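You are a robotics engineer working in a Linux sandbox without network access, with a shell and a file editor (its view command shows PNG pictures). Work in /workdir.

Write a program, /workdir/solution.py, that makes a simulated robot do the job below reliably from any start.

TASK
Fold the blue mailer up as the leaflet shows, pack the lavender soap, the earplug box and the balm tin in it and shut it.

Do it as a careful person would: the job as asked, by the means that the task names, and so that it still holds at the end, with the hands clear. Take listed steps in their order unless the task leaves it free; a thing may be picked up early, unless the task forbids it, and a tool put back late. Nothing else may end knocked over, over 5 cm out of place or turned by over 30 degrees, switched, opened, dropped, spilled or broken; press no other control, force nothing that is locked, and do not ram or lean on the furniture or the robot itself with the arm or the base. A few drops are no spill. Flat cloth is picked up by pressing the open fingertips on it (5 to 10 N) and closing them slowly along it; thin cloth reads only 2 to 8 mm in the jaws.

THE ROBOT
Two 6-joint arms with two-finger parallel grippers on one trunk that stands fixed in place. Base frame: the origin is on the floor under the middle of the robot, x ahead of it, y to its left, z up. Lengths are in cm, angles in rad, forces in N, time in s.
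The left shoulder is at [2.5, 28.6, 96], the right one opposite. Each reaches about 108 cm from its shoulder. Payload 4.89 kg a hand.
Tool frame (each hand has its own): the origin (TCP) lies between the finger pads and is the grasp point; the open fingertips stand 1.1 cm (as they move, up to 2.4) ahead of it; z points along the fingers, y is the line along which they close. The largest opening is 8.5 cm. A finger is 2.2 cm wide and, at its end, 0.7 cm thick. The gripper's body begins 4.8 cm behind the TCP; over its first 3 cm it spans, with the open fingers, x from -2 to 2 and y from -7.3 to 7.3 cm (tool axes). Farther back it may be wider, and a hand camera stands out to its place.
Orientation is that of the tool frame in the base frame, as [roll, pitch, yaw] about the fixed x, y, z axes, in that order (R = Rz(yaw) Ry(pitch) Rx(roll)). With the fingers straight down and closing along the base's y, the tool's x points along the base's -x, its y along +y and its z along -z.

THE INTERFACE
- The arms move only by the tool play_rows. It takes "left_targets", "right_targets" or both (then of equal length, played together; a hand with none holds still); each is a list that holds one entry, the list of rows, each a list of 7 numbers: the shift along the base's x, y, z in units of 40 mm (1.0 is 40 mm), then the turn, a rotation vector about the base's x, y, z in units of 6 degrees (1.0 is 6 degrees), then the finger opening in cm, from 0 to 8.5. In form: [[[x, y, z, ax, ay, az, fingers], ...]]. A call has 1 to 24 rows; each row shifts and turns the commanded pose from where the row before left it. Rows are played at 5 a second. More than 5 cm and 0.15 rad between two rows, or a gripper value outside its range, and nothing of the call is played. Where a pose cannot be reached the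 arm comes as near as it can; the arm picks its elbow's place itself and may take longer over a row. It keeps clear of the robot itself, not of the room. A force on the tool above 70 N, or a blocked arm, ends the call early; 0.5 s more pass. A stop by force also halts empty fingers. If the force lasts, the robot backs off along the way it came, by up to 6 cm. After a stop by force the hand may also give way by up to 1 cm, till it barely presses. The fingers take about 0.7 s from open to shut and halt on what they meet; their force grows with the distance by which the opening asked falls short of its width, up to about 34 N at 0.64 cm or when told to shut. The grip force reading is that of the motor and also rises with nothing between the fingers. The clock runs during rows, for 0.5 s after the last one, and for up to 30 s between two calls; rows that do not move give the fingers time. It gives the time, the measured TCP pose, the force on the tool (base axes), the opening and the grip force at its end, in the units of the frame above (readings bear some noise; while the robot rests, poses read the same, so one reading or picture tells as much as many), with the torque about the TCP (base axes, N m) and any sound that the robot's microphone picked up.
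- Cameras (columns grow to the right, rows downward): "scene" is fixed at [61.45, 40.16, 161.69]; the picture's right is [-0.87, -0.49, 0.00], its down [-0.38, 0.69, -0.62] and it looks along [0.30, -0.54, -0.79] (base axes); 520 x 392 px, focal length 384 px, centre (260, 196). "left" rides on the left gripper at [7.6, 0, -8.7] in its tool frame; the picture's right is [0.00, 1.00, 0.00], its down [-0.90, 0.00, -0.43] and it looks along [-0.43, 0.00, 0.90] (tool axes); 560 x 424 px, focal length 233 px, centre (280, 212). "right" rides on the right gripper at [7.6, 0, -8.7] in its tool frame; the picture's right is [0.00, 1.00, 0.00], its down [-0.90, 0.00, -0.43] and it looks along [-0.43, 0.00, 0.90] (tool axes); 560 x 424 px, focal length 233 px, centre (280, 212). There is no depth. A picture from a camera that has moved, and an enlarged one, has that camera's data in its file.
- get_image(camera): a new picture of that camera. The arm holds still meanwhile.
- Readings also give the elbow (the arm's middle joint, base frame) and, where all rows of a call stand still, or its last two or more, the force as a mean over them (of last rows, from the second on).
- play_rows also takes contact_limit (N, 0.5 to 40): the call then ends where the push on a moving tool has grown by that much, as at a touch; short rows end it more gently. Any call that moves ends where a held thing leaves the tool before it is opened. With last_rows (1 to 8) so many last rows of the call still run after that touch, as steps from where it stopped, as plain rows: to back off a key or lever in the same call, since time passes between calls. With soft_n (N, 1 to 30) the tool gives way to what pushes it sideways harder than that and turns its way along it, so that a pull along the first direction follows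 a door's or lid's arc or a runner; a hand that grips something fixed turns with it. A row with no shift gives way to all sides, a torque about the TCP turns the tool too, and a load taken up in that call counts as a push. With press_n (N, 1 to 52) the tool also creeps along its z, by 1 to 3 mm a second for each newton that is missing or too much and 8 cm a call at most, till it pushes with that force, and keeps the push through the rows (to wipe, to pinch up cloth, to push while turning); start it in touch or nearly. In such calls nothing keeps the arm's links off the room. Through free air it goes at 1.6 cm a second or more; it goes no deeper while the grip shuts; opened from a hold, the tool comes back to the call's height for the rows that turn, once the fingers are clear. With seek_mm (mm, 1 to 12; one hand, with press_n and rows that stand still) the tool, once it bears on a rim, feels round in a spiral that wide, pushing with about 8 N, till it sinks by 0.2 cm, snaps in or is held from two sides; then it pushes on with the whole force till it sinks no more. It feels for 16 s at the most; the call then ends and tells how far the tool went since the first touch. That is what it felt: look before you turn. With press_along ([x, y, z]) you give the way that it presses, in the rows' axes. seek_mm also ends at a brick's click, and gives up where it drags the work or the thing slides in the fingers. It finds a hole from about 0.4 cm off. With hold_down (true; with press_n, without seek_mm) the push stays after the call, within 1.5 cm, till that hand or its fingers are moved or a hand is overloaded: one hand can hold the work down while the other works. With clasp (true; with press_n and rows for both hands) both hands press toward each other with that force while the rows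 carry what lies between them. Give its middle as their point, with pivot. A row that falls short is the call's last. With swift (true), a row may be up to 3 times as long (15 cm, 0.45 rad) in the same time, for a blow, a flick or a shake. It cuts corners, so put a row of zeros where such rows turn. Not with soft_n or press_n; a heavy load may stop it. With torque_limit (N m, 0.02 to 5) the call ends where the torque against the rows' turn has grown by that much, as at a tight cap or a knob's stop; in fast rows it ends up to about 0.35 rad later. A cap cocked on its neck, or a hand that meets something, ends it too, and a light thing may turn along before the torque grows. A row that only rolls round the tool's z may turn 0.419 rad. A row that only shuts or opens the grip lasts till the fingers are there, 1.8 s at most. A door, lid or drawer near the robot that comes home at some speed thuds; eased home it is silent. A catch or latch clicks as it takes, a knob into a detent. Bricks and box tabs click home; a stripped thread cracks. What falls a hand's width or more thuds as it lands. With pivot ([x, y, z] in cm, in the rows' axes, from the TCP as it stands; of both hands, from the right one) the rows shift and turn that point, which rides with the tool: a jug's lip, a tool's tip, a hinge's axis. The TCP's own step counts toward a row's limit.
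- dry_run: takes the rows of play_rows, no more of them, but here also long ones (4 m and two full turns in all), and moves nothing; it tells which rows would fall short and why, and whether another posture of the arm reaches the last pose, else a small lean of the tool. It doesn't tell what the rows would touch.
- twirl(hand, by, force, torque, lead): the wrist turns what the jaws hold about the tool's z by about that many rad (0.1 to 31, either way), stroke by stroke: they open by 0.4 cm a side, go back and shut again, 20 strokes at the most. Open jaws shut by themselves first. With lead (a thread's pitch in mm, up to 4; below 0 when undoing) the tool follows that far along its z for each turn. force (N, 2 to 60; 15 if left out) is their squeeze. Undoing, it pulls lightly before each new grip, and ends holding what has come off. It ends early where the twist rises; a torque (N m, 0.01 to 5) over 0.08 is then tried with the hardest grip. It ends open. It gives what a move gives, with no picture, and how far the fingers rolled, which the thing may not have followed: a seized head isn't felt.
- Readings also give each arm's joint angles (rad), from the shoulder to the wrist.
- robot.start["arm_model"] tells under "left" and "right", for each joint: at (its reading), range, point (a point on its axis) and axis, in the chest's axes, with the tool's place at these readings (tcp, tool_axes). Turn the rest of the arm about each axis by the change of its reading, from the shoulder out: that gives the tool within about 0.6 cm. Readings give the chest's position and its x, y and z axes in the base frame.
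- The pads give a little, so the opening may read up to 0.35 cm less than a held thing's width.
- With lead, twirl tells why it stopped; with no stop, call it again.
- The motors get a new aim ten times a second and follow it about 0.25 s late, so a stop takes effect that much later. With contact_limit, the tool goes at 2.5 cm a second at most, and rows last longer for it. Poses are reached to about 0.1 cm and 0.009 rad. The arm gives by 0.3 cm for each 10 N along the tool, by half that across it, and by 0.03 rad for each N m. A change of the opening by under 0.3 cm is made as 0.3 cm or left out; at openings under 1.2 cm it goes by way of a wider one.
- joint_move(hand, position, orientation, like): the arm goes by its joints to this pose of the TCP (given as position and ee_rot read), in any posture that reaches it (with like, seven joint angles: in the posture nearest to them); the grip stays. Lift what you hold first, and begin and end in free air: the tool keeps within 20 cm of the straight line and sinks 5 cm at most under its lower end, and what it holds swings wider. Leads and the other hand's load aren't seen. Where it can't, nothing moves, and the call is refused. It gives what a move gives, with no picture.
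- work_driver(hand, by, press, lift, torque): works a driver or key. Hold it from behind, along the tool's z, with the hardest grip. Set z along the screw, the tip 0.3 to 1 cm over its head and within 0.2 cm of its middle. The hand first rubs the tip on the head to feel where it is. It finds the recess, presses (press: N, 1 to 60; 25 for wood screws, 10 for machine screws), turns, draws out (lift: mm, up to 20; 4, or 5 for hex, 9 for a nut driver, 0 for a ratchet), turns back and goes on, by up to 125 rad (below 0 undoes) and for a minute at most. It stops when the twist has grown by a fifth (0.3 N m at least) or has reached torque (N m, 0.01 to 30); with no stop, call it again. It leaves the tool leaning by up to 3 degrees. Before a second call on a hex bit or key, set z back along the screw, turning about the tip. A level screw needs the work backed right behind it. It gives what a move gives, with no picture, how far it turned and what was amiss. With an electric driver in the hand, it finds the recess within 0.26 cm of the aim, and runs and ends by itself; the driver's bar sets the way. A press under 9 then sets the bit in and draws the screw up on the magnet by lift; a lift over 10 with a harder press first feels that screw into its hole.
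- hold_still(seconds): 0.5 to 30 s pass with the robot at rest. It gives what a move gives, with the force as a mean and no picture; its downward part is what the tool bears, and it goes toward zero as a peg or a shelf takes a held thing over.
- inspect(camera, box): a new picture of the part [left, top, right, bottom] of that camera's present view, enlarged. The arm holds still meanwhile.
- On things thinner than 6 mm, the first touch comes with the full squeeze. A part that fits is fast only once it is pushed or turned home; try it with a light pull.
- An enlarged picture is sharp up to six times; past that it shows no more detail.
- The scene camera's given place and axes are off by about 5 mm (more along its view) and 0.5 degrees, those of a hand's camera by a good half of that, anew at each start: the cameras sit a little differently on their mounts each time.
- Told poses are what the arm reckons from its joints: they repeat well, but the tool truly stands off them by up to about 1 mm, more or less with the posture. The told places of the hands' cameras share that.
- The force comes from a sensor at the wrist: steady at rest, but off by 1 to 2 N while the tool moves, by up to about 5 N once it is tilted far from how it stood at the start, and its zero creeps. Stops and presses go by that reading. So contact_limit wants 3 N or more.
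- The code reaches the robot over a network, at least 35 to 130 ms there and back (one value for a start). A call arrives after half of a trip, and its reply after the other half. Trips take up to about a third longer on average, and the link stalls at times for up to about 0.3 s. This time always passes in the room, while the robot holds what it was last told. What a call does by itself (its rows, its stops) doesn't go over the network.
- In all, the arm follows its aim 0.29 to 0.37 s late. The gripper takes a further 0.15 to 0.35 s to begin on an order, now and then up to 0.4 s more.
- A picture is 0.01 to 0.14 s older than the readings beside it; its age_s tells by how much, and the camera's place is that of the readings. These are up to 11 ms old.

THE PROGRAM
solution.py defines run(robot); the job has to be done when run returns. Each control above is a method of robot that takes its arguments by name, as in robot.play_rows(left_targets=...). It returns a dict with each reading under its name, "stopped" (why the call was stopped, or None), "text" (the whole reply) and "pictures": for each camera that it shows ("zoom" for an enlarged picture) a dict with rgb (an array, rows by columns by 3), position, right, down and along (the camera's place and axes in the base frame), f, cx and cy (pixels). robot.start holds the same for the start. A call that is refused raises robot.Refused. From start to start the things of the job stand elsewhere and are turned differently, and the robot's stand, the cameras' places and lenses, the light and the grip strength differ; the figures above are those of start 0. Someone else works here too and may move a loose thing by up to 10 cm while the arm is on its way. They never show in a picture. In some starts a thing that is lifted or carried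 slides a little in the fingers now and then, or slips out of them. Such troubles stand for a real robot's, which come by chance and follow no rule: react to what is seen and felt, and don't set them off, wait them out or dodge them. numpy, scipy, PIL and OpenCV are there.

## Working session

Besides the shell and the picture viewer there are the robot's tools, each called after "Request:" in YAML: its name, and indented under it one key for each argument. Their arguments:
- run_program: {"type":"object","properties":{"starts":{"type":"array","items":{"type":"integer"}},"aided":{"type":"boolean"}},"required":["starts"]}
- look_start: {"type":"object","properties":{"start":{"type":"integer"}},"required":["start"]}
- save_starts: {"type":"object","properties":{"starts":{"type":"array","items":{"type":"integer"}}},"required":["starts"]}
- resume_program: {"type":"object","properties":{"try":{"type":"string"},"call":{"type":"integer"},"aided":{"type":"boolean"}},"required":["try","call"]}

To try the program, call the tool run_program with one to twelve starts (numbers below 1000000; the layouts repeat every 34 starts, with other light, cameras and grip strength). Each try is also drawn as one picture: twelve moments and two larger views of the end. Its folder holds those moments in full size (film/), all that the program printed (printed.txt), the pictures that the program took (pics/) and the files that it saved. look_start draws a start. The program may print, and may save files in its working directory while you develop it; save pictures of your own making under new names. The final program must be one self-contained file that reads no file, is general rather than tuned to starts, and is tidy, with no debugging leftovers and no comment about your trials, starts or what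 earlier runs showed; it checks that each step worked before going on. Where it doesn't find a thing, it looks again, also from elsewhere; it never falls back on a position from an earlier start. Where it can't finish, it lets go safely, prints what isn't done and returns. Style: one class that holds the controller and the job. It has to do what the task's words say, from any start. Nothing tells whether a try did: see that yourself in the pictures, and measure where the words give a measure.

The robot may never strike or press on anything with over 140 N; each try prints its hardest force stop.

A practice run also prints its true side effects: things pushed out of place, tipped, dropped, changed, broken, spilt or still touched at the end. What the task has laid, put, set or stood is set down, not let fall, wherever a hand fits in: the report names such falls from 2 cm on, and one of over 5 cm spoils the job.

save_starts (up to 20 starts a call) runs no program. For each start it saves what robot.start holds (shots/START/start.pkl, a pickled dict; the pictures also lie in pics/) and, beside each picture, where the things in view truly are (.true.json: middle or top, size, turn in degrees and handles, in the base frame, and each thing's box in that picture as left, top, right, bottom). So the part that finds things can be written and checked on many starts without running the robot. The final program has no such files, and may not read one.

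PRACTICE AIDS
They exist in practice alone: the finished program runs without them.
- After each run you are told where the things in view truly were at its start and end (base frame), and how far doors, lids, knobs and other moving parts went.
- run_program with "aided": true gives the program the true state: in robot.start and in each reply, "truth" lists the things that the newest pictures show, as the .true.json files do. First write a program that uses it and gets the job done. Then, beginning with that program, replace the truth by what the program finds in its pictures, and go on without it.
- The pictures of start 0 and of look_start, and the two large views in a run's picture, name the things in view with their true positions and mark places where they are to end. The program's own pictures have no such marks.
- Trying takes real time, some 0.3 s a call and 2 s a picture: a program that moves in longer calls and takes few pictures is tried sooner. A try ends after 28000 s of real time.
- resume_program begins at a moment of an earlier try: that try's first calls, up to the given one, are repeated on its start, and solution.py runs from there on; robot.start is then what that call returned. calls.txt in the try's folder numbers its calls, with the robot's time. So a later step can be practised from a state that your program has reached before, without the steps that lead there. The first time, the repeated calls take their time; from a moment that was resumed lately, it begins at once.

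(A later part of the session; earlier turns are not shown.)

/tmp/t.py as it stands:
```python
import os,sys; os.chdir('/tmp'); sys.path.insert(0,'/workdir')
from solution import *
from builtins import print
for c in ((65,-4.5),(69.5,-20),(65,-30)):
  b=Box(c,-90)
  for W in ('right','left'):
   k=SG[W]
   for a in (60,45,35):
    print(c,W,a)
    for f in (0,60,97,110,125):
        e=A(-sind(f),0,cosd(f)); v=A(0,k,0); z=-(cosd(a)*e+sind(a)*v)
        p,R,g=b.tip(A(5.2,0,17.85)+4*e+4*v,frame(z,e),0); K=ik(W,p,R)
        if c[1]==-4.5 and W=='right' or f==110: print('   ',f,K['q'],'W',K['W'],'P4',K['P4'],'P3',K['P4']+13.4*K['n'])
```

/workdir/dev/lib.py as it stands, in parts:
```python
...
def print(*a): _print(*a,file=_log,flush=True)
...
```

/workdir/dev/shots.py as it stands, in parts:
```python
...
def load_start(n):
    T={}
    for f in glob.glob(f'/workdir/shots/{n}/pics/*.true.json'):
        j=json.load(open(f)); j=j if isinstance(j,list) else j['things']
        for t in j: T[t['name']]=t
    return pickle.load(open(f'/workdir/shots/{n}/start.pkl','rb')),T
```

```bash
cd /workdir && cat dev/lib.py dev/lib2.py
```

```text
import numpy as np, json, cv2
from scipy.spatial.transform import Rotation as Rot
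np.set_printoptions(precision=2, suppress=True, linewidth=160)
_log=open('log.txt','w')
_print=print
def print(*a): _print(*a,file=_log,flush=True)
DOWN=np.diag([-1.,1.,-1.])
def rx(d): return Rot.from_euler('x',d,degrees=True).as_matrix()
def ry(d): return Rot.from_euler('y',d,degrees=True).as_matrix()
def rz(d): return Rot.from_euler('z',d,degrees=True).as_matrix()
def A(*a): return np.array(a,float)
class Abort(Exception): pass
class Rig:
    def __init__(s,robot):
        s.r=robot; s.last=robot.start; s.n=0
        s.cmd={h:s.pose(h) for h in('left','right')}
        s.grip={h:min(8.5,max(0,s.last[h+'_gripper_width'])) for h in('left','right')}
        s.truth={}; s.take(robot.start)
    def take(s,r):
        if 'left_position' in r: s.last=r
        for t in r.get('truth') or []: s.truth[t['name'].replace('blue mailer ','')]=t
        return r
    def call(s,name,**k):
        r=getattr(s.r,name)(**k); s.n+=1
        return s.take(r)
    def pose(s,h):
        return np.array(s.last[h+'_position'],float),Rot.from_euler('xyz',s.last[h+'_ee_rot']).as_matrix()
    def force(s,h): return np.array(s.last[h+'_ft_force'])
    def sync(s,h): s.cmd[h]=s.pose(h)
    def play(s,paths,step=3.0,turn=0.12,verbose=True,**opt):
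        """paths: hand -> list of (p,R,grip), equal lengths"""
        hs=list(paths); rows={h:[] for h in hs}; ends={h:[] for h in hs}
        cur={h:s.cmd[h] for h in hs}
        for i in range(len(paths[hs[0]])):
            d={}
            for h in hs:
                p,R,g=paths[h][i]
                p=cur[h][0] if p is None else np.array(p,float); R=cur[h][1] if R is None else R
                if g is not None: s.grip[h]=g
                d[h]=(p-cur[h][0],Rot.from_matrix(R@cur[h][1].T).as_rotvec(),p,R)
            n=max(1,*[int(np.ceil(max(np.linalg.norm(d[h][0])/step,np.linalg.norm(d[h][1])/turn)-1e-6)) for h in hs])
            for h in hs:
                for k in range(n):
                    rows[h].append([*map(float,d[h][0]/n/4),*map(float,np.degrees(d[h][1])/n/6),float(s.grip[h])])
                    ends[h].append((cur[h][0]+d[h][0]*(k+1)/n,Rot.from_rotvec(d[h][1]*(k+1)/n).as_matrix()@cur[h][1]))
                cur[h]=d[h][2:]
        N=len(rows[hs[0]])
        for a in range(0,N,24):
            r=s.call('play_rows',**{h+'_targets':[rows[h][a:a+24]] for h in hs},**opt)
            for h in hs: s.cmd[h]=ends[h][min(a+24,N)-1]
            if r['stopped'] or 'out of reach' in r['text']:
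                for h in hs: s.sync(h)
                if 'left the tool' in str(r['stopped']): print('   (left the tool)')
                elif not r['stopped'] or 'contact_limit' not in opt: raise Abort('STOP '+str(r['stopped'])+extra(r))
                break
        if verbose:
            for h in hs:
                p,R=s.pose(h)
                print(f'#{s.n} t={r["t"]} {h} p',p,'err',p-s.cmd[h][0],'rot %.1f'%np.degrees(Rot.from_matrix(R@s.cmd[h][1].T).magnitude()),'F',s.force(h),'w',r[h+'_gripper_width'],r[h+'_grip_force'],(r['stopped'] or '')[:70],extra(r))
        return r
    def go(s,h,p=None,R=None,g=None,**k): return s.play({h:[(p,R,g)]},**k)
    def jm(s,h,p,R,**k):
        r=s.call('joint_move',hand=h,position=list(map(float,p)),orientation=list(map(float,Rot.from_matrix(R).as_euler('xyz'))),**k)
        s.sync(h); print(f'#{s.n} jm',h,s.pose(h)[0],r[h+'_joint angles'],r['stopped'] or ''); return r
    def pic(s,c): return s.call('get_image',camera=c)['pictures'][c]
    def zoom(s,c,box): return s.call('inspect',camera=c,box=[int(b) for b in box])['pictures']['zoom']
    def zoom_at(s,cam,c,P,rad):
        u,v=project(cam,P); z=(np.array(P)-cam['position'])@cam['along']; r=cam['f']*rad/z
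        H,W=cam['rgb'].shape[:2]; w=min(r*W/H,W/2); r=min(r,H/2)
        u=np.clip(u,w,W-w); v=np.clip(v,r,H-r)
        return s.zoom(c,[u-w,v-r,u+w,v+r])
    def angles(s,r=None):
        T=(r or {}).get('truth') or s.truth.values()
        return ', '.join(f"{t['name'].replace('blue mailer ','')} {t['now']:.0f}" for t in sorted(T,key=lambda t:t['name']) if 'now' in t)
def extra(r):
    keys=('t:','left_','right_','chest','left joints','right joints','stopped in')
    return ' | '.join(l for l in r['text'].split('\n') if not l.startswith(keys))
def project(c,P):
    d=np.asarray(P,float)-c['position']; z=d@np.array(c['along'])
    return np.stack([c['cx']+c['f']*(d@np.array(c['right']))/z,c['cy']+c['f']*(d@np.array(c['down']))/z],-1)
def unit(v):
    v=np.array(v,float); return v/np.linalg.norm(v)
def frame(z,x):
    z=unit(z); x=unit(np.array(x,float)-z*(z@np.array(x,float))); return np.column_stack([x,np.cross(z,x),z])
def tiplen(g): return np.sqrt(5.75**2-(g/2-0.57)**2)-3.32
class Box:
    def __init__(b,c,yaw): b.c=A(c[0],c[1],74.0); b.R=rz(yaw+90)
    def P(b,u,v,z): return b.c+b.R@A(u,v,z)
    def loc(b,p): return b.R.T@(np.array(p)-b.c)
    def tip(b,p,R,g=0):
        R=b.R@R; return (b.P(*p)-R[:,2]*tiplen(g),R,g)
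    def pad(b,p,R,g,out):
        # the lower edge of the inner face of the finger that lies toward `out` is put at p
        y=R[:,1]*np.sign(R[:,1]@np.array(out)); return b.tip(np.array(p)-y*g/2,R,g)
def tbox(s):
    t=s.truth['blue mailer']; return Box(t['centre'],t['yaw'])
def ik(h,p,R):
    """joint angles (7) and link points; None if out of reach"""
    sg=1 if h=='left' else -1
    S=A(6,42*sg,96); z=R[:,2]; W=p-24.2*z; d=W-S; off=-13.4*sg
    psi=np.arctan2(d[1],d[0])-np.arcsin(off/np.hypot(d[0],d[1]))
    e=A(np.cos(psi),np.sin(psi),0); n=A(-np.sin(psi),np.cos(psi),0)
    a5=unit(np.cross(z,n)); P4=W-10*a5
    r,hh=(P4-S)@e,(P4-S)[2]; L=np.hypot(r,hh)
    c=(L*L-42.5**2-39.2**2)/(2*42.5*39.2)
    q3=np.arccos(np.clip(c,-1,1))
    q1=np.arctan2(r,hh)-np.arctan2(39.2*np.sin(q3),42.5+39.2*np.cos(q3))
    q4=q1+q3-np.arctan2(-a5[2],a5@e)
    q5=np.arccos(np.clip(-sg*(z@n),-1,1))
    q6=np.arctan2(R[:,0]@np.cross(z,-a5),R[:,0]@-a5)
    E=S+42.5*(np.sin(q1)*e+np.cos(q1)*A(0,0,1))
    return dict(q=A(-sg*psi,q1,0,q3,q4,q5,-sg*q6),slack=81.7-L,W=W,P4=P4,n=n*sg,E=E,S=S,a5=a5)
SG={'left':1,'right':-1}; OTHER={'left':'right','right':'left'}
def orient(lean=(0,0),yaw=0):
    """hand's body leans by lean=(toward +x, toward +y) degrees; yaw 0 = camera toward -x"""
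    return Rot.from_rotvec(np.radians([-lean[1],lean[0],0])).as_matrix()@rz(yaw)@DOWN
def split(R):
    up=-R[:,2]; n=np.hypot(up[0],up[1]); a=np.degrees(np.arctan2(n,up[2]))
    lean=up[:2]/max(n,1e-9)*a
    Y=orient(lean).T@R
    return lean,-np.degrees(np.arctan2(Y[1,0],Y[0,0]))
def wrap(a): return (a+180)%360-180
def cs(a): return A(np.cos(np.radians(a)),np.sin(np.radians(a)))
def glide(h,a,b,n):
    """n poses from a to b; the wrist stays inside its range"""
    out=[]; ends=[]
    for p,R in (a,b):
        lean,yaw=split(R); q=ik(h,p,R)['q']
        mid=np.degrees(SG[h]*(q[6]-q[0])); ends.append(np.r_[p,lean,mid+wrap(yaw-mid)])
    for t in np.linspace(0,1,n+1)[1:]:
        e=ends[0]+(ends[1]-ends[0])*t; out.append((e[:3],orient(e[3:5],e[5])))
    return out
def spheres(h,p,R,g):
    k=ik(h,p,R); t=tiplen(g); S=[]
    for y in (1,-1):
        S+=[(0,y*(g/2+.4),t-.9,1.1),(0,y*(g/2+.7),t-2.6,1.3),(0,y*(g/2+1.2),t-4.5,1.7),(0,y*(3+g/4),-4.2,2),(0,y*4.6,-6.3,2.2)]
    S+=[(0,0,-8.5,4),(0,0,-12,4.4),(0,0,-16,4.4),(0,0,-20,4.8),(0,0,-24.2,5.8),(8,0,-9.2,2.2),(5,0,-11,1.5),(-4.5,0,-10.5,2.2)]
    S=np.array(S); C=p+S[:,:3]@R.T
    P3=k['P4']+13.4*k['n']
    more=[(k['W']+k['P4'])/2,k['P4'],k['P4']+6.7*k['n']]+[P3+(k['E']-P3)*f for f in (0,.15,.3,.45)]
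    return np.vstack([C,more]),np.r_[S[:,3],5,5.8,5,5.8,5,5,5]
def gap(L,R):
    a,ra=spheres('left',*L); b,rb=spheres('right',*R)
    return (np.linalg.norm(a[:,None]-b[None],axis=2)-ra[:,None]-rb[None]).min()
class Job(Rig):
    def at(s,p,lean=(0,0),yaw=0,g=0,n=None,R=None,edge=None):
        """fingertips' middle at p; with n, the fingers are shifted along n till they just touch the plane through p.
        edge=(direction, distance): the plane ends that far from p"""
        R=orient(lean,yaw) if R is None else R; p=np.array(p,float)
        if n is not None:
            n=unit(n); d=np.arange(0,5.01 if edge else 0.7,0.1); w=g/2+np.interp(d,[0,.55,.6,3,5],[.75,.75,1.4,1.45,3.2])
            F=np.vstack([np.c_[0*d+x,y*w,-d] for x in(-1.1,1.1) for y in(-1,1)])@R.T
            if edge: F=F[F@np.array(edge[0],float)<=edge[1]]
            p=p-n*(F@n).min()
        return s.b.tip(p,R,g)
    def move(s,step=4.5,verbose=False,**kw):
        paths={h:kw.pop(h) for h in ('left','right') if h in kw}
        fine={h:[] for h in paths}; cur=dict(s.cmd)
        for i in range(max(map(len,paths.values()))):
            to={h:way[min(i,len(way)-1)] for h,way in paths.items()}; n=1
            for h,(p,R,g) in to.items():
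                probe=glide(h,cur[h],(p,R),8); ang=sum(Rot.from_matrix(a[1]@b[1].T).magnitude() for a,b in zip([cur[h]]+probe,probe))
                n=max(n,int(np.ceil(max(np.linalg.norm(p-cur[h][0])/step,ang/0.135))))
            for h,(p,R,g) in to.items():
                fine[h]+=[(*q,g) for q in glide(h,cur[h],(p,R),n)]; cur[h]=(p,R)
        worst=99
        for i in range(len(next(iter(fine.values())))):
            now={h:fine[h][i] if h in fine else (*s.cmd[h],s.grip[h]) for h in SG}
            for h in fine:
                k=ik(h,*now[h][:2])
                if k['slack']<0.3 or abs(k['q'][6])>3.0 or not 0.2<k['q'][5]<2.9 or k['P4'][0]<22.5 or k['q'][3]>2.66: raise Abort(f"REACH {h} {s.b.loc(now[h][0])} slack {k['slack']:.1f} {k['q']} {k['P4']}")
                C,rad=spheres(h,*now[h]); C,rad=C[13:],rad[13:]
                low=(np.hypot(np.maximum(getattr(s,'edge',57)-C[:,0],0),np.maximum(C[:,2]-74,0))-rad).min()
                if low<1.0: raise Abort(f"TABLE {h} {s.b.loc(now[h][0])} {low:.1f}")
            worst=min(worst,gap(now['left'],now['right']))
        if worst<1.5: print('   gap %.1f'%worst)
        if worst<-0.5: raise Abort('HANDS')
        return s.play(fine,step=5,turn=0.149,verbose=verbose,**kw)
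    def say(s,r,h,tag):
        s.note(tag); print('    ',extra(r),r[h+'_gripper_width'],r[h+'_grip_force'],s.b.loc(s.pose(h)[0]))
    def wait(s,t): return s.call('hold_still',seconds=t)
    def see(s,P=(0,0,4),rad=18):
        if not hasattr(s,'scene'): s.scene=s.r.start['pictures'].get('scene') if 'scene' in (s.r.start.get('pictures') or {}) else s.pic('scene')
        s.zoom_at(s.scene,'scene',s.b.P(*P),rad)
    def note(s,tag=''):
        T=[t for t in s.last.get('truth') or [] if 'now' in t and abs(t['now'])>2.5]; T=[t for t in T if not getattr(s,"brief",0) or not any(w in t["name"] for w in("ear","inner","outer","top"))]
        short=lambda n:''.join(w[0] for w in n.split()[2:]).upper()
        m=s.truth['blue mailer']; f=lambda h:'%.1f %.1f %.1f'%tuple(s.b.R.T@s.force(h))
        print(f'#{s.n}',tag,'|',' '.join(f"{short(t['name'])}={t['now']:.0f}" for t in sorted(T,key=lambda t:t['name'])),'| %.1f %.1f %.1f'%tuple(s.b.loc(m['centre'])),'%.0f'%m['yaw'],m['tilt'],'| L',f('left'),'R',f('right'))
    def locate(s):
        m=s.truth['blue mailer']; s.b=Box(m['centre'],m['yaw'])
def arc(hinge,r,th): return hinge+r*np.cos(np.radians(th)),0.15+r*np.sin(np.radians(th))
UP=(0,0,1)
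def guard(f):
    def run(robot):
        try: f(robot)
        except Abort as e: print('ABORT',e)
    return run
```

```bash
cd /workdir && cat dev/steps.py
```

```text
def span(a,b,n): return np.linspace(a,b,n+1)[1:]
def sind(a): return np.sin(np.radians(a))
def cosd(a): return np.cos(np.radians(a))
class Steps(Job):
    def slide(s,goal,yaw):
        for i in range(3):
            s.locate(); g=Box(goal,yaw)
            if np.linalg.norm(s.b.c-g.c)<0.35 and abs(s.truth['blue mailer']['yaw']-yaw)<2: break
            g.c+=0.2*(g.c-s.b.c)
            two=lambda z:{h:[s.at((2,12*SG[h],z),(-10,20*SG[h]),n=UP)] for h in SG}
            s.move(**two(8)); s.move(**two(1.2)); s.move(**two(-0.25),step=0.5)
            s.b=g
            s.move(**two(-0.25),step=2.5); s.note('dragged')
            s.move(**two(4))
        s.locate()
    def back_wall(s,W='right',top=141):
        H=OTHER[W]; k=SG[W]
        hold=lambda u,z:s.at((u,0,z),(-54,0),0,8.5,n=UP)
        side=lambda v,z:s.at((26,k*v,z),(0,k*52),90*k,n=UP)
        s.move(**{H:[hold(-9.7,6),hold(-9.7,1.2)],W:[side(11,8),side(10,0.4)]})
        s.move(**{H:[hold(-9.7,-1.1)]},step=0.6); s.note('tipped')
        s.move(**{W:[side(5.6,0.4)]},step=1.5)
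        s.move(**{H:[hold(-9.7,1.5),hold(0.3,1.5)]},step=2); s.move(**{H:[hold(0.3,-0.9)]},step=0.5); s.note('held')
        def push(th):
            f=lambda *y:np.interp(th,[60,100,118,128],y)
            u,z=arc(5.15,f(20,20,11,6.3),th); n=A(sind(th),0,-cosd(th)); v=f(4.8,4.2,2,1)
            return s.at(A(u,k*v,z)+0.15*n,(f(0,8,20,20),k*f(52,45,15,10)),90*k,n=n,edge=((0,k,0),6.8-v))
        for a,b in [(12,45),(45,100),(100,128),(128,top-4),(top-4,top)]:
            s.move(**{W:[push(th) for th in span(a,b,6)]},step=2.5); s.note(b)
        s.wait(5)
        s.move(**{W:[push(th) for th in (128,118,109,100,90,80,72)]+[s.at((14,k*22,24),(0,k*45),90*k)]},step=4); s.note('released')
        s.move(**{H:[hold(0,4)]})
    def hold(s,H,z,u=1.7,lean=0): return s.at((u,SG[H]*8,z),(-lean,0),0,8.5,n=UP)
    def front_wall(s,W='right',top=141):
        H=OTHER[W]; k=SG[W]
        def push(th):
            r=np.interp(th,[0,55,135],[7.1,5.8,6.3]); out=A(-cosd(th),0,sind(th)); n=A(-sind(th),0,-cosd(th))
            return s.at(A(-5.15,k*3,0.15)+r*out+0.15*n,(np.interp(th,[0,90,135],[-38,-45,-25]),k*20),n=n,edge=(out,7.7-r))
        s.move(**{H:[s.at((-1,-k*8,8),g=8.5),s.hold(H,1.5)],W:[s.at((0,k*24,22),(0,k*30),45*k)]})
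        s.move(**{W:[s.at((-14,k*5,10),(-25,k*20)),s.at((-14.8,k*3,3),(-36,k*20)),s.at((-14.8,k*3,-3.2),(-36,k*20))]})
        s.move(**{H:[s.hold(H,-0.9)]},step=0.5); s.move(**{W:[push(-12)]},step=1); s.note('held')
        for a,b in [(-12,40),(40,100),(100,132),(132,top)]:
            s.move(**{W:[push(th) for th in span(a,b,6)]},step=1.5); s.note(b)
        s.wait(5)
        s.move(**{W:[push(th) for th in span(top,65,5)]},step=3); s.note('released')
        s.move(**{H:[s.hold(H,1.5),s.hold(H,1.5,0,8)]}); s.move(**{H:[s.hold(H,-0.9,0,8)]},step=0.6); s.note('held'); s.locate()
    def ear(s,W,end,wall=80,top=172):
        """end -1: front ear, +1: back ear"""
        k=SG[W]; inward=A(-end*sind(wall),0,cosd(wall)); out=A(0,k,0)
        hinge=A(end*(5.15+1.3*cosd(wall)),k*8.05,1.4)
        def push(e,r=3.4):
            n=sind(e)*out-cosd(e)*inward; n[2]=0; p=hinge+r*(cosd(e)*out+sind(e)*inward); p[2]=1.4
            swing=np.interp(e,[80,150],[0,12])
            return s.at(p+0.15*n,54*A(-end*sind(swing),k*cosd(swing)),k*end*swing,n=n)
        away=lambda u,v,z:s.at((u,k*v,z),(0,k*54))
        s.move(**{W:[away(end*9.5,17,9),away(end*9.5,12.5,2),push(-20)]})
        for a,b in [(-20,90),(90,top)]:
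            s.move(**{W:[push(e) for e in span(a,b,8)]},step=1); s.note(b)
        s.wait(4)
        s.move(**{W:[push(e) for e in span(top,90,5)]+[away(0,12,2),away(0,18,8)]},step=2); s.note('released')
    def square_up(s,W,top=93):
        k=SG[W]
        def front(th): return s.at((-5.3-6.3*cosd(th),k*3,6.3*sind(th)),(-35,k*25),n=(-sind(th),0,-cosd(th)))
        def back(th): return s.at((5.3+22.3*cosd(th),k*4,22.3*sind(th)),(5,k*45),n=(sind(th),0,-cosd(th)))
        s.move(**{W:[s.at((-11,k*16,12),(-20,k*30)),front(50)]})
        s.move(**{W:[front(th) for th in (70,85,top)]},step=1); s.note('front in')
        s.move(**{W:[front(70),s.at((-8,k*16,14),(-20,k*30)),s.at((2,k*18,24),(0,k*45)),s.at((17,k*14,22),(5,k*45)),back(58)]})
        s.move(**{W:[back(th) for th in (70,85,top+3)]},step=2); s.note('back in')
        s.move(**{W:[back(72),s.at((12,k*16,24),(5,k*45)),s.at((-2,k*20,20),(-10,k*30))]}); s.note('squared')
    def jaws(s,W,v,z,g,lean=0,u=-1): # the inner finger's pad is at v
        k=SG[W]; return s.b.pad((u,k*v,z),orient((-5,k*lean)),g,(0,-k,0))
    def side_wall(s,W):
        k=SG[W]
        def lift(th):
            u=np.interp(th,[60,90],[-4.5,-3]); n=A(0,k*sind(th),-cosd(th)); lean=(-40+np.interp(th,[30,90],[0,10]),k*np.interp(th,[0,90],[20,35]))
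            return s.at(A(u,k*(8.3+6.3*cosd(th)),0.15+6.3*sind(th))+0.15*n,lean,n=n,edge=((-1,0,0),u+5.3))
        s.move(**{W:[s.at((-7.5,k*16,6),(-30,k*20)),s.at((-7.3,k*14.5,-3),(-38,k*20))]})
        s.move(**{W:[lift(-6)]},step=1.5); s.note('hooked')
        for a,b in [(-6,15),(15,50),(50,92)]:
            s.move(**{W:[lift(th) for th in span(a,b,5)]},step=1.5); s.note(b)
        jaws=lambda *a:s.jaws(W,*a)
        s.move(**{W:[jaws(9.9,12.6,0,20),jaws(9.9,12.6,3.5,8),jaws(9.9,12.6,7,0)]},step=2); s.note('opened')
    def roll_in(s,W):
        jaws=lambda *a:s.jaws(W,*a)
        def roll(f,r=4.7):
            v=8+(-r*sind(f))+np.interp(f,[0,90,110],[1.6,0.4,0]); z=8+r*cosd(f)+0.3*sind(f)
            return jaws(v-np.interp(f,[120,180],[0,0.45]),z,np.interp(f,[90,120,150],[7,5.3,3.3]))
        for a,b in [(0,60),(60,90),(90,120),(120,150)]:
            s.move(**{W:[roll(f) for f in span(a,b,5)]},step=1); s.note(b)
        for z,g in [(3,3.3),(2,3.0),(1.6,2.5),(1.6,2.0),(1.6,1.5),(1.6,1.0),(1.6,0.3)]:
            r=s.move(**{W:[jaws(8.5-max(g,0.9),z,g)]*2},step=1); s.say(r,W,(z,g))
    def pinch_ears(s,W):
        k=SG[W]; at=lambda z,g,v=8.05:s.at((0.1,k*v,z),(-8,0),0,g)
        s.move(**{W:[at(13,4,7.8),at(4,4,7.8),at(1.4,4,7.8)]},step=3); s.note('round ears')
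        r=s.move(**{W:[at(1.4,2.5),at(1.4,1.5),at(1.4,0),at(1.4,0),at(1.4,0)]}); s.say(r,W,'pinched')
        r=s.move(**{W:[at(0.5,0),at(-0.4,0)]},step=0.3); s.say(r,W,'drawn down')
    def lock(s,W):
        jaws=lambda z,g:s.jaws(W,8.45-max(g,0.9),z,g)
        for i in range(3):
            r=s.move(**{W:[jaws(1.6,1.3)]*3+[jaws(0.4,1.3)]},step=0.4); heard='click' in r['text']; s.say(r,W,'seated')
            r=s.move(**{W:[jaws(0.4,0.3)]*4}); s.say(r,W,'pinched')
            if heard or 'click' in r['text']: return
    def carry(s,goal,yaw):
        two=lambda z,g:{h:[s.at((-1,8*SG[h],z),(-8,0),0,g)] for h in SG}
        s.move(**two(12,3)); s.move(**two(4,3),step=2); s.move(**{h:w*4 for h,w in two(4,0).items()}); s.note('both')
        s.move(**two(4.5,0),step=1); s.b=Box(goal,yaw); s.move(**two(4.5,0),step=1.5); s.move(**two(3.9,0),step=0.5); s.note('carried')
        s.move(**{h:w*4 for h,w in two(3.9,3).items()}); s.move(**two(12,3))
        s.move(**{h:[s.at((-6,24*SG[h],16),(0,0),0,3)] for h in SG}); s.note('free')
    def pack(s,W,name,floor):
        t=s.truth[name]; L,w,hh=sorted(t['size'],reverse=True); c=np.array(t['centre']); print(name,t['size'],t['yaw'],c)
        yaw=wrap(2*t['yaw'])/2 if L>w+0.3 else 0
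        R=rz(yaw)@orient((-10,0)); lean=lambda p,g:(np.array(p)-R[:,2]*tiplen(w),R,g)
        grip=c+A(0,0,-0.1)
        s.move(**{W:[lean(grip+A(0,0,14),w+2.4),lean(grip+A(0,0,3),w+2.4)]}); s.move(**{W:[lean(grip,w+2.4)]},step=1)
        r=s.move(**{W:[lean(grip,w-0.5)]*5}); s.say(r,W,'gripped')
        s.move(**{W:[lean(grip+A(0,0,12),w-0.5)]},step=3)
        at=lambda z,g,v=0,u=0.3:(s.at((u,v,z),(-10,0),0,w)[:2]+(g,))
        z=floor+hh/2-0.1
        s.move(**{W:[at(13,w-0.5,SG[W]*18,-3),at(13,w-0.5,0,-1),at(9.5,w-0.5),at(z+1,w-0.5)]},step=3); s.note('over')
        r=s.move(**{W:[at(z-0.3,w-0.5)]},step=0.3,contact_limit=4); s.say(r,W,'down')
        r=s.play({W:[(None,None,w+0.7)]*4},verbose=False); s.say(r,W,'let go')
        s.move(**{W:[at(9.5,w+0.7),at(13,w+0.7,0,-1),at(14,w+0.7,SG[W]*22,-5)]},step=3); s.note('out'); print('  ',s.b.loc(s.truth[name]['centre']),s.truth[name]['yaw'])
        return floor+hh
    def wall_grip(s,H,out,g): return s.at(A(-1.8,SG[H]*8,6)+out*A(-sind(35),0,cosd(35)),(-35,0),0,g)
    def take_wall(s,H):
        s.move(**{H:[s.at((-8,SG[H]*16,16),(-30,0),0,3),s.wall_grip(H,6,3),s.wall_grip(H,0,3)]},step=3)
        r=s.move(**{H:[s.wall_grip(H,0,0)]*4+[s.at((-1.8,SG[H]*8,5.75),(-35,0),0,0)]}); s.say(r,H,'wall held')
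    def leave_wall(s,H):
        s.move(**{H:[s.wall_grip(H,0,3)]*4+[s.wall_grip(H,6,3),s.at((-8,SG[H]*20,16),(-20,SG[H]*20),0,0)]},step=3); s.note('left wall')
    def flap(s,W,top=132):
        k=SG[W]
        def grip(f,g,out=0):
            e=A(-sind(f),0,cosd(f)); v=A(0,k,0); z=-(cosd(60)*e+sind(60)*v)
            return s.at(A(5.2,0,17.85)+4*e+4*v-out*z,R=frame(z,e),g=g)
        s.move(**{W:[s.at((0,k*22,26),(0,k*40),60*k,4),grip(0,4,6),grip(0,4)]},step=3); s.note('round flap')
        r=s.move(**{W:[grip(0,0)]*5}); s.say(r,W,'flap held')
        for a,b in [(0,30),(30,82)]:
            s.move(**{W:[grip(f,0) for f in span(a,b,7)]}); s.note(b)
        s.wait(2)
        s.move(**{W:[grip(f,0) for f in span(82,52,4)]}); s.move(**{W:[grip(52,3)]*4+[grip(52,3,7)]},step=3); s.note('flap free')
        def push(f):
            n=A(cosd(f),0,sind(f)); r=np.interp(f,[50,135],[6,5.3])
            return s.at(A(5.15,k*1.5,17.85)+r*A(-sind(f),0,cosd(f))+0.15*n,(np.interp(f,[60,135],[0,-20]),k*25),n=n)
        s.move(**{W:[s.at((-1,k*12,27),(0,k*35),20*k),s.at((1,k*1.5,26),(0,k*25)),push(40)]})
        for a,b in [(40,80),(80,100),(100,top)]:
            s.move(**{W:[push(f) for f in span(a,b,5)]},step=1); s.note(b)
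        s.wait(3)
        s.move(**{W:[push(f) for f in span(top,65,5)]+[s.at((-2,k*16,24),(0,k*45))]},step=3); s.note('flap free')
    def wing(s,W,top=160):
        k=SG[W]; out=A(0,k,0); inward=A(-1,0,0)
        def push(e,r=5.2):
            n=sind(e)*out-cosd(e)*inward
            return s.at(A(5.15,k*7.3,13.2)+r*(cosd(e)*out+sind(e)*inward)+0.15*n,(0,k*63),n=n)
        away=lambda u,v:s.at((u,k*v,13.5),(0,k*63))
        s.move(**{W:[away(0,19),away(8.5,17),push(-15)]})
        for a,b in [(-15,30),(30,90),(90,top)]:
            s.move(**{W:[push(e) for e in span(a,b,6)]},step=1.5); s.note(b)
        s.wait(3)
        s.move(**{W:[push(e) for e in span(top,80,6)]+[away(-1,16)]},step=2); s.note('wing free')
    def steady(s,H,z,out=0): return s.b.pad((-1,SG[H]*(8.15+out),z),orient((0,SG[H]*54)),2.5,(0,-SG[H],0))
    def shut(s,W):
        H=OTHER[W]; k=SG[W]
        s.move(**{H:[s.steady(H,10.5,6),s.steady(H,9.2)]},step=3); s.move(**{H:[s.steady(H,7.0)]},step=0.4); s.note('steadied')
        hinge=A(5.15,0,7.9); along=lambda a:A(-sind(a),0,cosd(a)); outer=lambda a:A(cosd(a),0,sind(a))
        def lid(l,a=7.5,lift=0,lean=8): return s.at(hinge+a*along(l)+(0.15+lift)*outer(l),(lean,k*8),n=outer(l))
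        def flap(l,f,r=4.5,lift=0): return s.at(hinge+9.95*along(l)+r*along(l+f)+(0.15+lift)*outer(l+f),(-15,k*8),n=outer(l+f))
        def go(way,tag,limit=12):
            r=s.move(**{W:way},step=1,contact_limit=limit); s.say(r,W,tag)
            if r['stopped']: raise Abort(r['stopped'])
        s.move(**{W:[s.at((-2,k*18,24),(0,k*20)),lid(0,16,1.5),lid(0,7.5,1.5)]}); s.note('behind lid')
        for a,b in [(0,30),(30,60),(60,79)]: go([lid(l) for l in span(a,b,5)],b)
        s.wait(3)
        s.move(**{W:[lid(l) for l in span(79,45,5)]+[lid(45,9,4),flap(50,68,4.5,5),flap(50,68,4.5,2)]},step=2); s.note('creased'); s.see((0,0,8),14)
        for way in [[(50,68),(47,80)],[(44,92),(41,105),(41,118)],[(47,118),(53,118),(58,118)]]: go([flap(*a) for a in way],way[-1])
        s.see((0,0,8),14)
        s.move(**{W:[flap(58,108),flap(56,95),flap(56,95,-2,2),lid(56,8,3),lid(56,8,1)]},step=1.5); s.note('tucked'); s.see((0,0,8),14)
        for a,b in [(56,75),(75,85),(85,89)]: go([lid(l,8,0,4) for l in span(a,b,3)],b)
        for d in (0,-0.3,-0.6): go([lid(90,8,d,2)],d,25)
        s.wait(5)
        s.move(**{W:[lid(90,8,6,2)]},step=1); s.note('off'); s.move(**{H:[s.steady(H,9.2),s.steady(H,12,6)],W:[s.at((-5,k*20,20),(0,k*20))]}); s.wait(10); s.note('end')
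```

```bash
cd /workdir && cat dev/fake.py dev/shots.py dev/util.py dev/t.py dev/p.sh dev/mk.sh; ls shots/20 shots/20/pics; ls runs; cat shots/20/pics/*scene.true.json | head -c 3000
```

```text
"""runs solution.py against a robot that only follows the rows (reach and clearance checks)"""
import sys,pickle,json,numpy as np,os
from scipy.spatial.transform import Rotation as Rot
os.chdir('/tmp'); sys.path.insert(0,'/workdir')
import solution as S
import glob
ITEMS=json.load(open(glob.glob('/workdir/shots/20/**/*scene*.true.json',recursive=True)[0]))
ITEMS=ITEMS if isinstance(ITEMS,list) else ITEMS['things']
class Fake:
    class Refused(Exception): pass
    def __init__(f,c,yaw):
        f.start=pickle.load(open('/workdir/shots/20/start.pkl','rb')); f.s=dict(f.start); f.s['text']=''; f.s['stopped']=None
        f.s['truth']=f.start['truth']=[dict(name='blue mailer',centre=[*c,74.1],yaw=yaw,tilt=0)]+[t for t in ITEMS if 'mailer' not in t['name']]
    def play_rows(f,**k):
        for h in('left','right'):
            for r in k.get(h+'_targets',[[]])[0]:
                f.s[h+'_position']=np.array(f.s[h+'_position'])+4*np.array(r[:3])
                f.s[h+'_ee_rot']=(Rot.from_rotvec(np.radians(6*np.array(r[3:6])))*Rot.from_euler('xyz',f.s[h+'_ee_rot'])).as_euler('xyz'); f.s[h+'_gripper_width']=r[6]
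        return dict(f.s)
    def hold_still(f,**k): return dict(f.s)
    def inspect(f,**k): return dict(f.s,pictures=dict(zoom=None))
    def get_image(f,camera): return dict(f.s,pictures=f.start['pictures'])
a=[float(x) for x in sys.argv[1:]] or [64,-4.5,-90]
S.run(Fake(a[:2],a[2]))
print(''.join(l for l in open('/tmp/log.txt') if not l.startswith('#')) or 'ok')
import json,glob,pickle,numpy as np
def load_start(n):
    T={}
    for f in glob.glob(f'/workdir/shots/{n}/pics/*.true.json'):
        j=json.load(open(f)); j=j if isinstance(j,list) else j['things']
        for t in j: T[t['name']]=t
    return pickle.load(open(f'/workdir/shots/{n}/start.pkl','rb')),T
import json, cv2, numpy as np, glob, sys
def load(path):
    c=json.load(open(path.replace('.png','.json')))
    c={k:(np.array(v) if isinstance(v,list) else v) for k,v in c.items()}
    c['rgb']=cv2.imread(path)[:,:,::-1].copy(); return c
def project(c,P):
    d=np.asarray(P,float)-c['position']; z=d@c['along']
    return np.stack([c['cx']+c['f']*(d@c['right'])/z,c['cy']+c['f']*(d@c['down'])/z],-1)
def tile(paths,out,cols=3,w=560,h=424):
    ims=[]
    for p in paths:
        im=cv2.resize(cv2.imread(p),(w,h),interpolation=cv2.INTER_AREA)
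        cv2.putText(im,p.split('/')[-1][:-4],(5,18),cv2.FONT_HERSHEY_SIMPLEX,0.6,(0,0,255),2); ims.append(im)
    while len(ims)%cols: ims.append(np.zeros_like(ims[0]))
    cv2.imwrite(out,np.vstack([np.hstack(ims[i:i+cols]) for i in range(0,len(ims),cols)]))
import sys,glob; sys.path.insert(0,'/workdir/dev')
from util import *
# usage: t.py run|last pattern cols scale [from to]
runs=sorted(glob.glob('/workdir/runs/*'),key=lambda p:int(p.split('/')[-1].split('_')[0]))
run=runs[-1] if sys.argv[1]=='last' else glob.glob(f'/workdir/runs/{sys.argv[1]}*')[0]
ps=sorted(set(p for pat in sys.argv[2].split(',') for p in glob.glob(f'{run}/pics/*{pat}*.png')))
ps=[p for p in ps if '/000_' not in p]
if len(sys.argv)>5: ps=ps[int(sys.argv[5]):int(sys.argv[6])]
sc=float(sys.argv[4])
tile(ps,'/workdir/view/a.png',int(sys.argv[3]),int(560*sc),int(424*sc)); print(run,len(ps))
#!/bin/bash
d=$(ls -d /workdir/runs/* | sort -t/ -k4 -n | tail -1); cat $(find $d -name log.txt)
#!/bin/bash
cd /workdir; touch dev/steps.py; cat dev/lib.py dev/lib2.py dev/steps.py - > solution.py
shots/20:
pics
start.pkl

shots/20/pics:
000_left.json
000_left.png
000_left.true.json
000_right.json
000_right.png
000_right.true.json
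000_scene.json
000_scene.png
000_scene.true.json
003_start20
004_start20
005_start20
006_start20
007_start20
008_start20
009_start20
010_start20
011_start20
012_start20
013_start20
014_start20
015_start20
016_start20
017_start20
018_start20
019_start20
020_start20
021_start20
022_start20
023_start20
024_start20
025_start20
026_start20
027_start20
028_start20
029_start20
030_start20
{"time_s": 0.0, "things": [{"name": "blue mailer", "centre": [73.8, -1.8, 74.1], "size": [16.6, 10.3, 0.3], "yaw": -88.0, "tilt": 0, "foot_top_z": [74.0, 74.3], "box": [208, 171, 265, 230]}, {"name": "lavender soap", "centre": [71.4, 28.8, 75.8], "size": [7.0, 4.8, 1.8], "yaw": -73.0, "tilt": 0, "foot_top_z": [74.9, 76.7], "box": [179, 113, 205, 136]}, {"name": "blue mailer inside", "top": [74.2, -1.8, 74.3], "size": [12.2, 7.6], "yaw": -88.0}, {"name": "earplug box", "centre": [79.9, 31.3, 75.7], "size": [5.6, 3.6, 1.7], "yaw": -73.0, "tilt": 0, "foot_top_z": [74.9, 76.6], "box": [205, 103, 224, 120]}, {"name": "balm tin", "centre": [69.3, -37.4, 75.7], "size": [4.3, 4.2, 1.7], "yaw": -158.0, "tilt": 0, "foot_top_z": [74.9, 76.6], "box": [266, 310, 285, 330]}, {"name": "blue mailer right front ear", "centre": [65.3, -12.3, 74.1], "handles": [[65.7, -14.0, 74.1]], "moves": "turns", "axis": [-1.0, -0.03, 0.0], "pivot": [65.0, -10.1, 74.1], "now": -0.0, "shut_open": [90.0, 0.0], "box": [205, 230, 236, 252]}, {"name": "blue mailer left inner wall", "centre": [73.3, 18.6, 74.2], "handles": [[73.2, 21.7, 74.2]], "moves": "turns", "axis": [1.0, 0.03, 0.0], "pivot": [73.4, 14.9, 74.2], "now": -0.0, "shut_open": [90.0, 0.0], "box": [191, 135, 228, 163]}, {"name": "blue mailer front wall", "centre": [64.9, -2.1, 74.1], "moves": "turns", "axis": [-0.03, 1.0, 0.0], "pivot": [68.7, -2.0, 74.1], "now": 0.0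, "shut_open": [90.0, 0.0], "box": [184, 185, 230, 241]}, {"name": "long cork mat", "centre": [75.5, 29.9, 74.4], "size": [18.0, 10.0, 0.9], "yaw": 17.0, "tilt": 0, "foot_top_z": [74.0, 74.9], "box": [172, 99, 234, 145]}, {"name": "blue mailer right wall top", "centre": [74.3, -18.2, 74.1], "moves": "turns", "axis": [-1.0, -0.03, 0.0], "pivot": [74.3, -17.9, 74.1], "now": 0.0, "shut_open": [90.0, 0.0], "box": [244, 239, 278, 255]}, {"name": "blue mailer left front ear", "centre": [64.7, 8.2, 74.1], "handles": [[65.1, 9.9, 74.1]], "moves": "turns", "axis": [1.0, 0.03, 0.0], "pivot": [64.6, 5.9, 74.1], "now": -0.0, "shut_open": [90.0, 0.0], "box": [182, 174, 207, 194]}, {"name": "blue mailer right inner wall", "centre": [74.4, -22.3, 74.1], "handles": [[74.5, -25.3, 74.1]], "moves": "turns", "axis": [-1.0, -0.03, 0.0], "pivot": [74.3, -18.5, 74.1], "now": 0.0, "shut_open": [90.0, 0.0], "box": [245, 241, 290, 280]}, {"name": "blue mailer left wall top", "centre": [73.4, 14.5, 74.2], "moves": "turns", "axis": [1.0, 0.03, 0.0], "pivot": [73.4, 14.2, 74.2], "now": 0.0, "shut_open": [90.0, 0.0], "box": [199, 152, 229, 164]}, {"name": "blue mailer right outer wall", "centre": [74.2, -14.0, 74.1], "moves": "turns", "axis": [-1.0, -0.03, 0.0], "pivot": [74.1, -10.2, 74.1], "now": -0.0, "shut_open": [90.0, 0.0], "box": [231, 216, 278, 254]}, {"name": "small cork mat", "centre": [69.3, -37.4, 74.4], "size": [9.0, 10.0, 0.9], "yaw": -68.0, "tilt": 0, "foot_top_z": [74.0, 74.9], "box": [247, 294, 303, 352]}, {"name": "blue mailer left outer wall", "centre": [73.5, 10.4, 7
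```

View /workdir/start0/pics/000_scene.png

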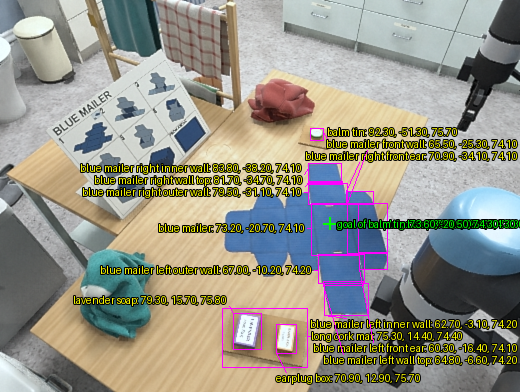

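```bash
cd /workdir && ls view runs/003_start20 runs/003_start20/pics runs/030_start20 | head -120; python3 - <<'E'
import sys; sys.path.insert(0,'dev')
from shots import *
for n in range(34):
    st,T=load_start(n)
    m=T['blue mailer']
    f=lambda k:('%5.1f %5.1f %4.0f'%(*T[k]['centre'][:2],T[k]['yaw'])) if k in T else '      --        '
    print(n,'M',f('blue mailer'),'| S',f('lavender soap'),'| E',f('earplug box'),'| T',f('balm tin'),'| L',np.round(st['left_position']),'R',np.round(st['right_position']),'cam',np.round(st['pictures']['scene']['position']))
E
```

```text
runs/003_start20:
calls.txt
film
film.png
pics
printed.txt
solution.py

runs/003_start20/pics:
000_left.json
000_left.png
000_right.json
000_right.png
000_scene.json
000_scene.png
001_zoom.json
001_zoom.png
003_left.json
003_left.png
004_scene.json
004_scene.png
005_zoom.json
005_zoom.png

runs/030_start20:
calls.txt
film
film.png
log.txt
pics
printed.txt
solution.py

view:
a.png
sheet0.png
sheet1.png
sheet2.png
0 M  73.2 -20.7  -59 | S  79.3  15.7  108 | E  70.9  12.9  108 | T  92.3 -51.3   12 | L [ 54.  16. 108.] R [ 55. -41. 106.] cam [ 61.  40. 162.]
1 M  71.5  -6.0  -98 | S  77.3  30.8   96 | E  68.6  29.8   96 | T  87.3 -30.5 -105 | L [ 51.  23. 104.] R [ 62. -23. 103.] cam [ 82.  58. 161.]
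2 M  72.2 -11.5  -84 | S  85.2  29.3  154 | E  81.3  21.4  154 | T  70.8 -44.2  177 | L [ 63.  23. 101.] R [ 59. -34. 104.] cam [ 76. -70. 167.]
3 M  74.8  -8.2  -75 | S  65.5  20.4  -73 | E  73.9  23.0  -73 | T  79.3 -50.1  -36 | L [ 52.  20. 100.] R [ 68. -31. 105.] cam [ 19. -73. 138.]
4 M  73.1  -2.4  -81 | S  77.5  28.1   64 | E  69.7  32.0   64 | T  86.1 -35.5  -44 | L [ 59.  24. 102.] R [ 62. -19. 101.] cam [ 73.  67. 148.]
5 M  72.2  -3.7  -68 | S  75.3  27.6   26 | E  71.5  35.5   26 | T  80.3 -38.3   48 | L [58. 24. 99.] R [ 65. -32. 103.] cam [ 63.  87. 179.]
6 M  74.3   1.9 -124 | S  77.1  29.4   84 | E  68.4  30.3   84 | T  69.8 -40.1  -35 | L [ 57.  29. 108.] R [ 71. -31. 101.] cam [ 39.  92. 172.]
7 M  72.3 -20.1  -65 | S  91.8  12.3 -166 | E  93.9   3.8 -166 | T  87.1 -51.3   51 | L [ 65.  14. 102.] R [ 58. -42.  98.] cam [ 81. -80. 156.]
8 M  71.5 -20.1  -79 | S  81.4  19.5  143 | E  76.2  12.4  143 | T  92.5 -50.2    2 | L [ 55.   9. 100.] R [ 58. -45. 103.] cam [  65. -119.  160.]
9 M  75.1 -15.3  -78 | S  85.0  16.2   88 | E  76.2  16.4   88 | T  84.2 -56.5  -18 | L [ 61.  22. 104.] R [ 58. -43.  99.] cam [ 81. -91. 157.]
10 M  75.1 -12.1 -134 | S  70.9  25.7  176 | E  70.3  16.9  176 | T  86.3 -49.8   73 | L [ 59.  14. 100.] R [ 71. -35. 104.] cam [ 57.  67. 146.]
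11 M  72.5 -37.4  -41 | S  74.5  -5.7  -17 | E  77.1   2.7  -17 | T  73.9 -70.7 -139 | L [ 57.  52. 100.] R [ 45. -44. 102.] cam [ 43.  48. 182.]
12 M  74.0 -15.3  -60 | S  86.0  18.9  135 | E  79.8  12.7  135 | T  80.2 -53.5  134 | L [ 61.  20. 106.] R [ 68. -35. 105.] cam [  -9. -129.  173.]
13 M  73.4   0.0 -113 | S  69.1  31.4 -102 | E  77.7  29.6 -102 | T  78.0 -41.7 -164 | L [ 49.  27. 108.] R [ 68. -32. 105.] cam [ 51.  47. 168.]
14 M  71.0  -6.0  -93 | S  79.7  28.0  -24 | E  83.2  36.0  -24 | T  81.7 -36.9 -130 | L [ 52.  22. 106.] R [ 67. -32. 107.] cam [ 65.  74. 145.]
15 M  76.1 -18.8 -130 | S  79.5  12.4  -24 | E  83.1  20.4  -24 | T  80.8 -51.5  -34 | L [55. 11. 98.] R [ 57. -41. 103.] cam [ 86.  57. 151.]
16 M  74.2 -20.5 -125 | S  88.0  15.3 -161 | E  90.9   7.0 -161 | T  89.6 -55.7  -76 | L [ 56.   7. 106.] R [ 67. -42. 108.] cam [ 74. -91. 146.]
17 M  74.7  -5.5  -74 | S  82.0  26.5  -94 | E  90.7  25.9  -94 | T  80.4 -40.2  -55 | L [ 51.  24. 106.] R [ 63. -32. 105.] cam [ 67.  55. 159.]
18 M  70.0  -8.3  -91 | S  73.2  30.3 -165 | E  75.4  21.8 -165 | T  75.0 -44.2  133 | L [ 59.  27. 108.] R [ 68. -33. 104.] cam [ 66.  47. 171.]
19 M  72.9  -3.0 -105 | S  80.5  27.9   51 | E  73.6  33.4   51 | T  81.3 -41.4   92 | L [ 68.  28. 100.] R [ 54. -16. 108.] cam [ 57. -57. 162.]
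20 M  73.8  -1.8  -88 | S  71.4  28.8  -73 | E  79.9  31.3  -73 | T  69.3 -37.4 -158 | L [ 59.  25. 104.] R [ 53. -20. 101.] cam [ 56. -58. 169.]
21 M  72.4 -20.4  -78 | S  92.8  18.7  120 | E  85.2  14.4  120 | T  80.0 -53.2  -45 | L [ 58.  15. 108.] R [ 68. -42. 105.] cam [ 57.  89. 162.]
22 M  73.7 -18.7  -82 | S  81.4  11.9  -72 | E  89.8  14.6  -72 | T  85.5 -53.0 -106 | L [ 54.  14. 108.] R [ 64. -46. 105.] cam [ 63.  81. 169.]
23 M  75.9 -14.5 -115 | S  73.8  18.9  170 | E  72.3  10.3  170 | T  75.3 -53.6  -11 | L [ 60.  20. 107.] R [ 65. -42. 107.] cam [ 60.  62. 145.]
24 M  73.0 -18.8  -75 | S  81.5  12.3  -41 | E  87.3  18.9  -41 | T  91.6 -54.5  -69 | L [ 64.  16. 100.] R [ 55. -37. 100.] cam [  60. -122.  156.]
25 M  74.0  -4.5  -84 | S  85.8  18.3  -16 | E  88.3  26.7  -16 | T  81.8 -41.5  162 | L [ 63.  20. 105.] R [ 63. -22. 108.] cam [ 75. -81. 149.]
26 M  74.5 -19.3 -108 | S  90.4  14.8   71 | E  82.1  17.7   71 | T  84.8 -56.5   52 | L [65. 14. 97.] R [ 54. -29. 100.] cam [ 55. -78. 154.]
27 M  74.0  -5.6  -89 | S  89.0  25.4  172 | E  87.8  16.6  172 | T  67.6 -41.5   63 | L [ 56.  26. 107.] R [ 64. -36. 106.] cam [ 71. -83. 151.]
28 M  75.6  -5.3 -118 | S  74.4  30.2 -108 | E  82.7  27.5 -108 | T  80.6 -36.1  -40 | L [ 62.  27. 104.] R [ 62. -31. 105.] cam [ 67. -55. 168.]
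29 M  70.0 -35.2 -111 | S  85.8  -8.3  -30 | E  90.3  -0.7  -30 | T  72.2 -70.6   76 | L [ 56.   3. 105.] R [ 60. -53.  99.] cam [  65. -106.  156.]
30 M  75.1  -6.1 -112 | S  76.5  26.5   -4 | E  77.2  35.3   -4 | T  71.3 -38.9  -36 | L [ 51.  23. 107.] R [ 66. -32.  99.] cam [ 80.  73. 152.]
31 M  74.3   1.3  -72 | S  78.3  27.4  -85 | E  87.1  28.2  -85 | T  75.3 -41.5  153 | L [ 52.  21. 104.] R [ 51. -23. 107.] cam [ 80.  77. 137.]
32 M  71.5 -18.6  -94 | S  86.4  17.9  117 | E  78.6  13.9  117 | T  92.3 -49.4  -24 | L [ 55.  13. 105.] R [ 65. -37. 106.] cam [ 80.  49. 155.]
33 M  74.3 -21.5  -76 | S  94.7   8.9   71 | E  86.3  11.7   71 | T  88.9 -54.2 -133 | L [ 55.  11. 100.] R [ 62. -47. 107.] cam [ 65.  72. 173.]
```

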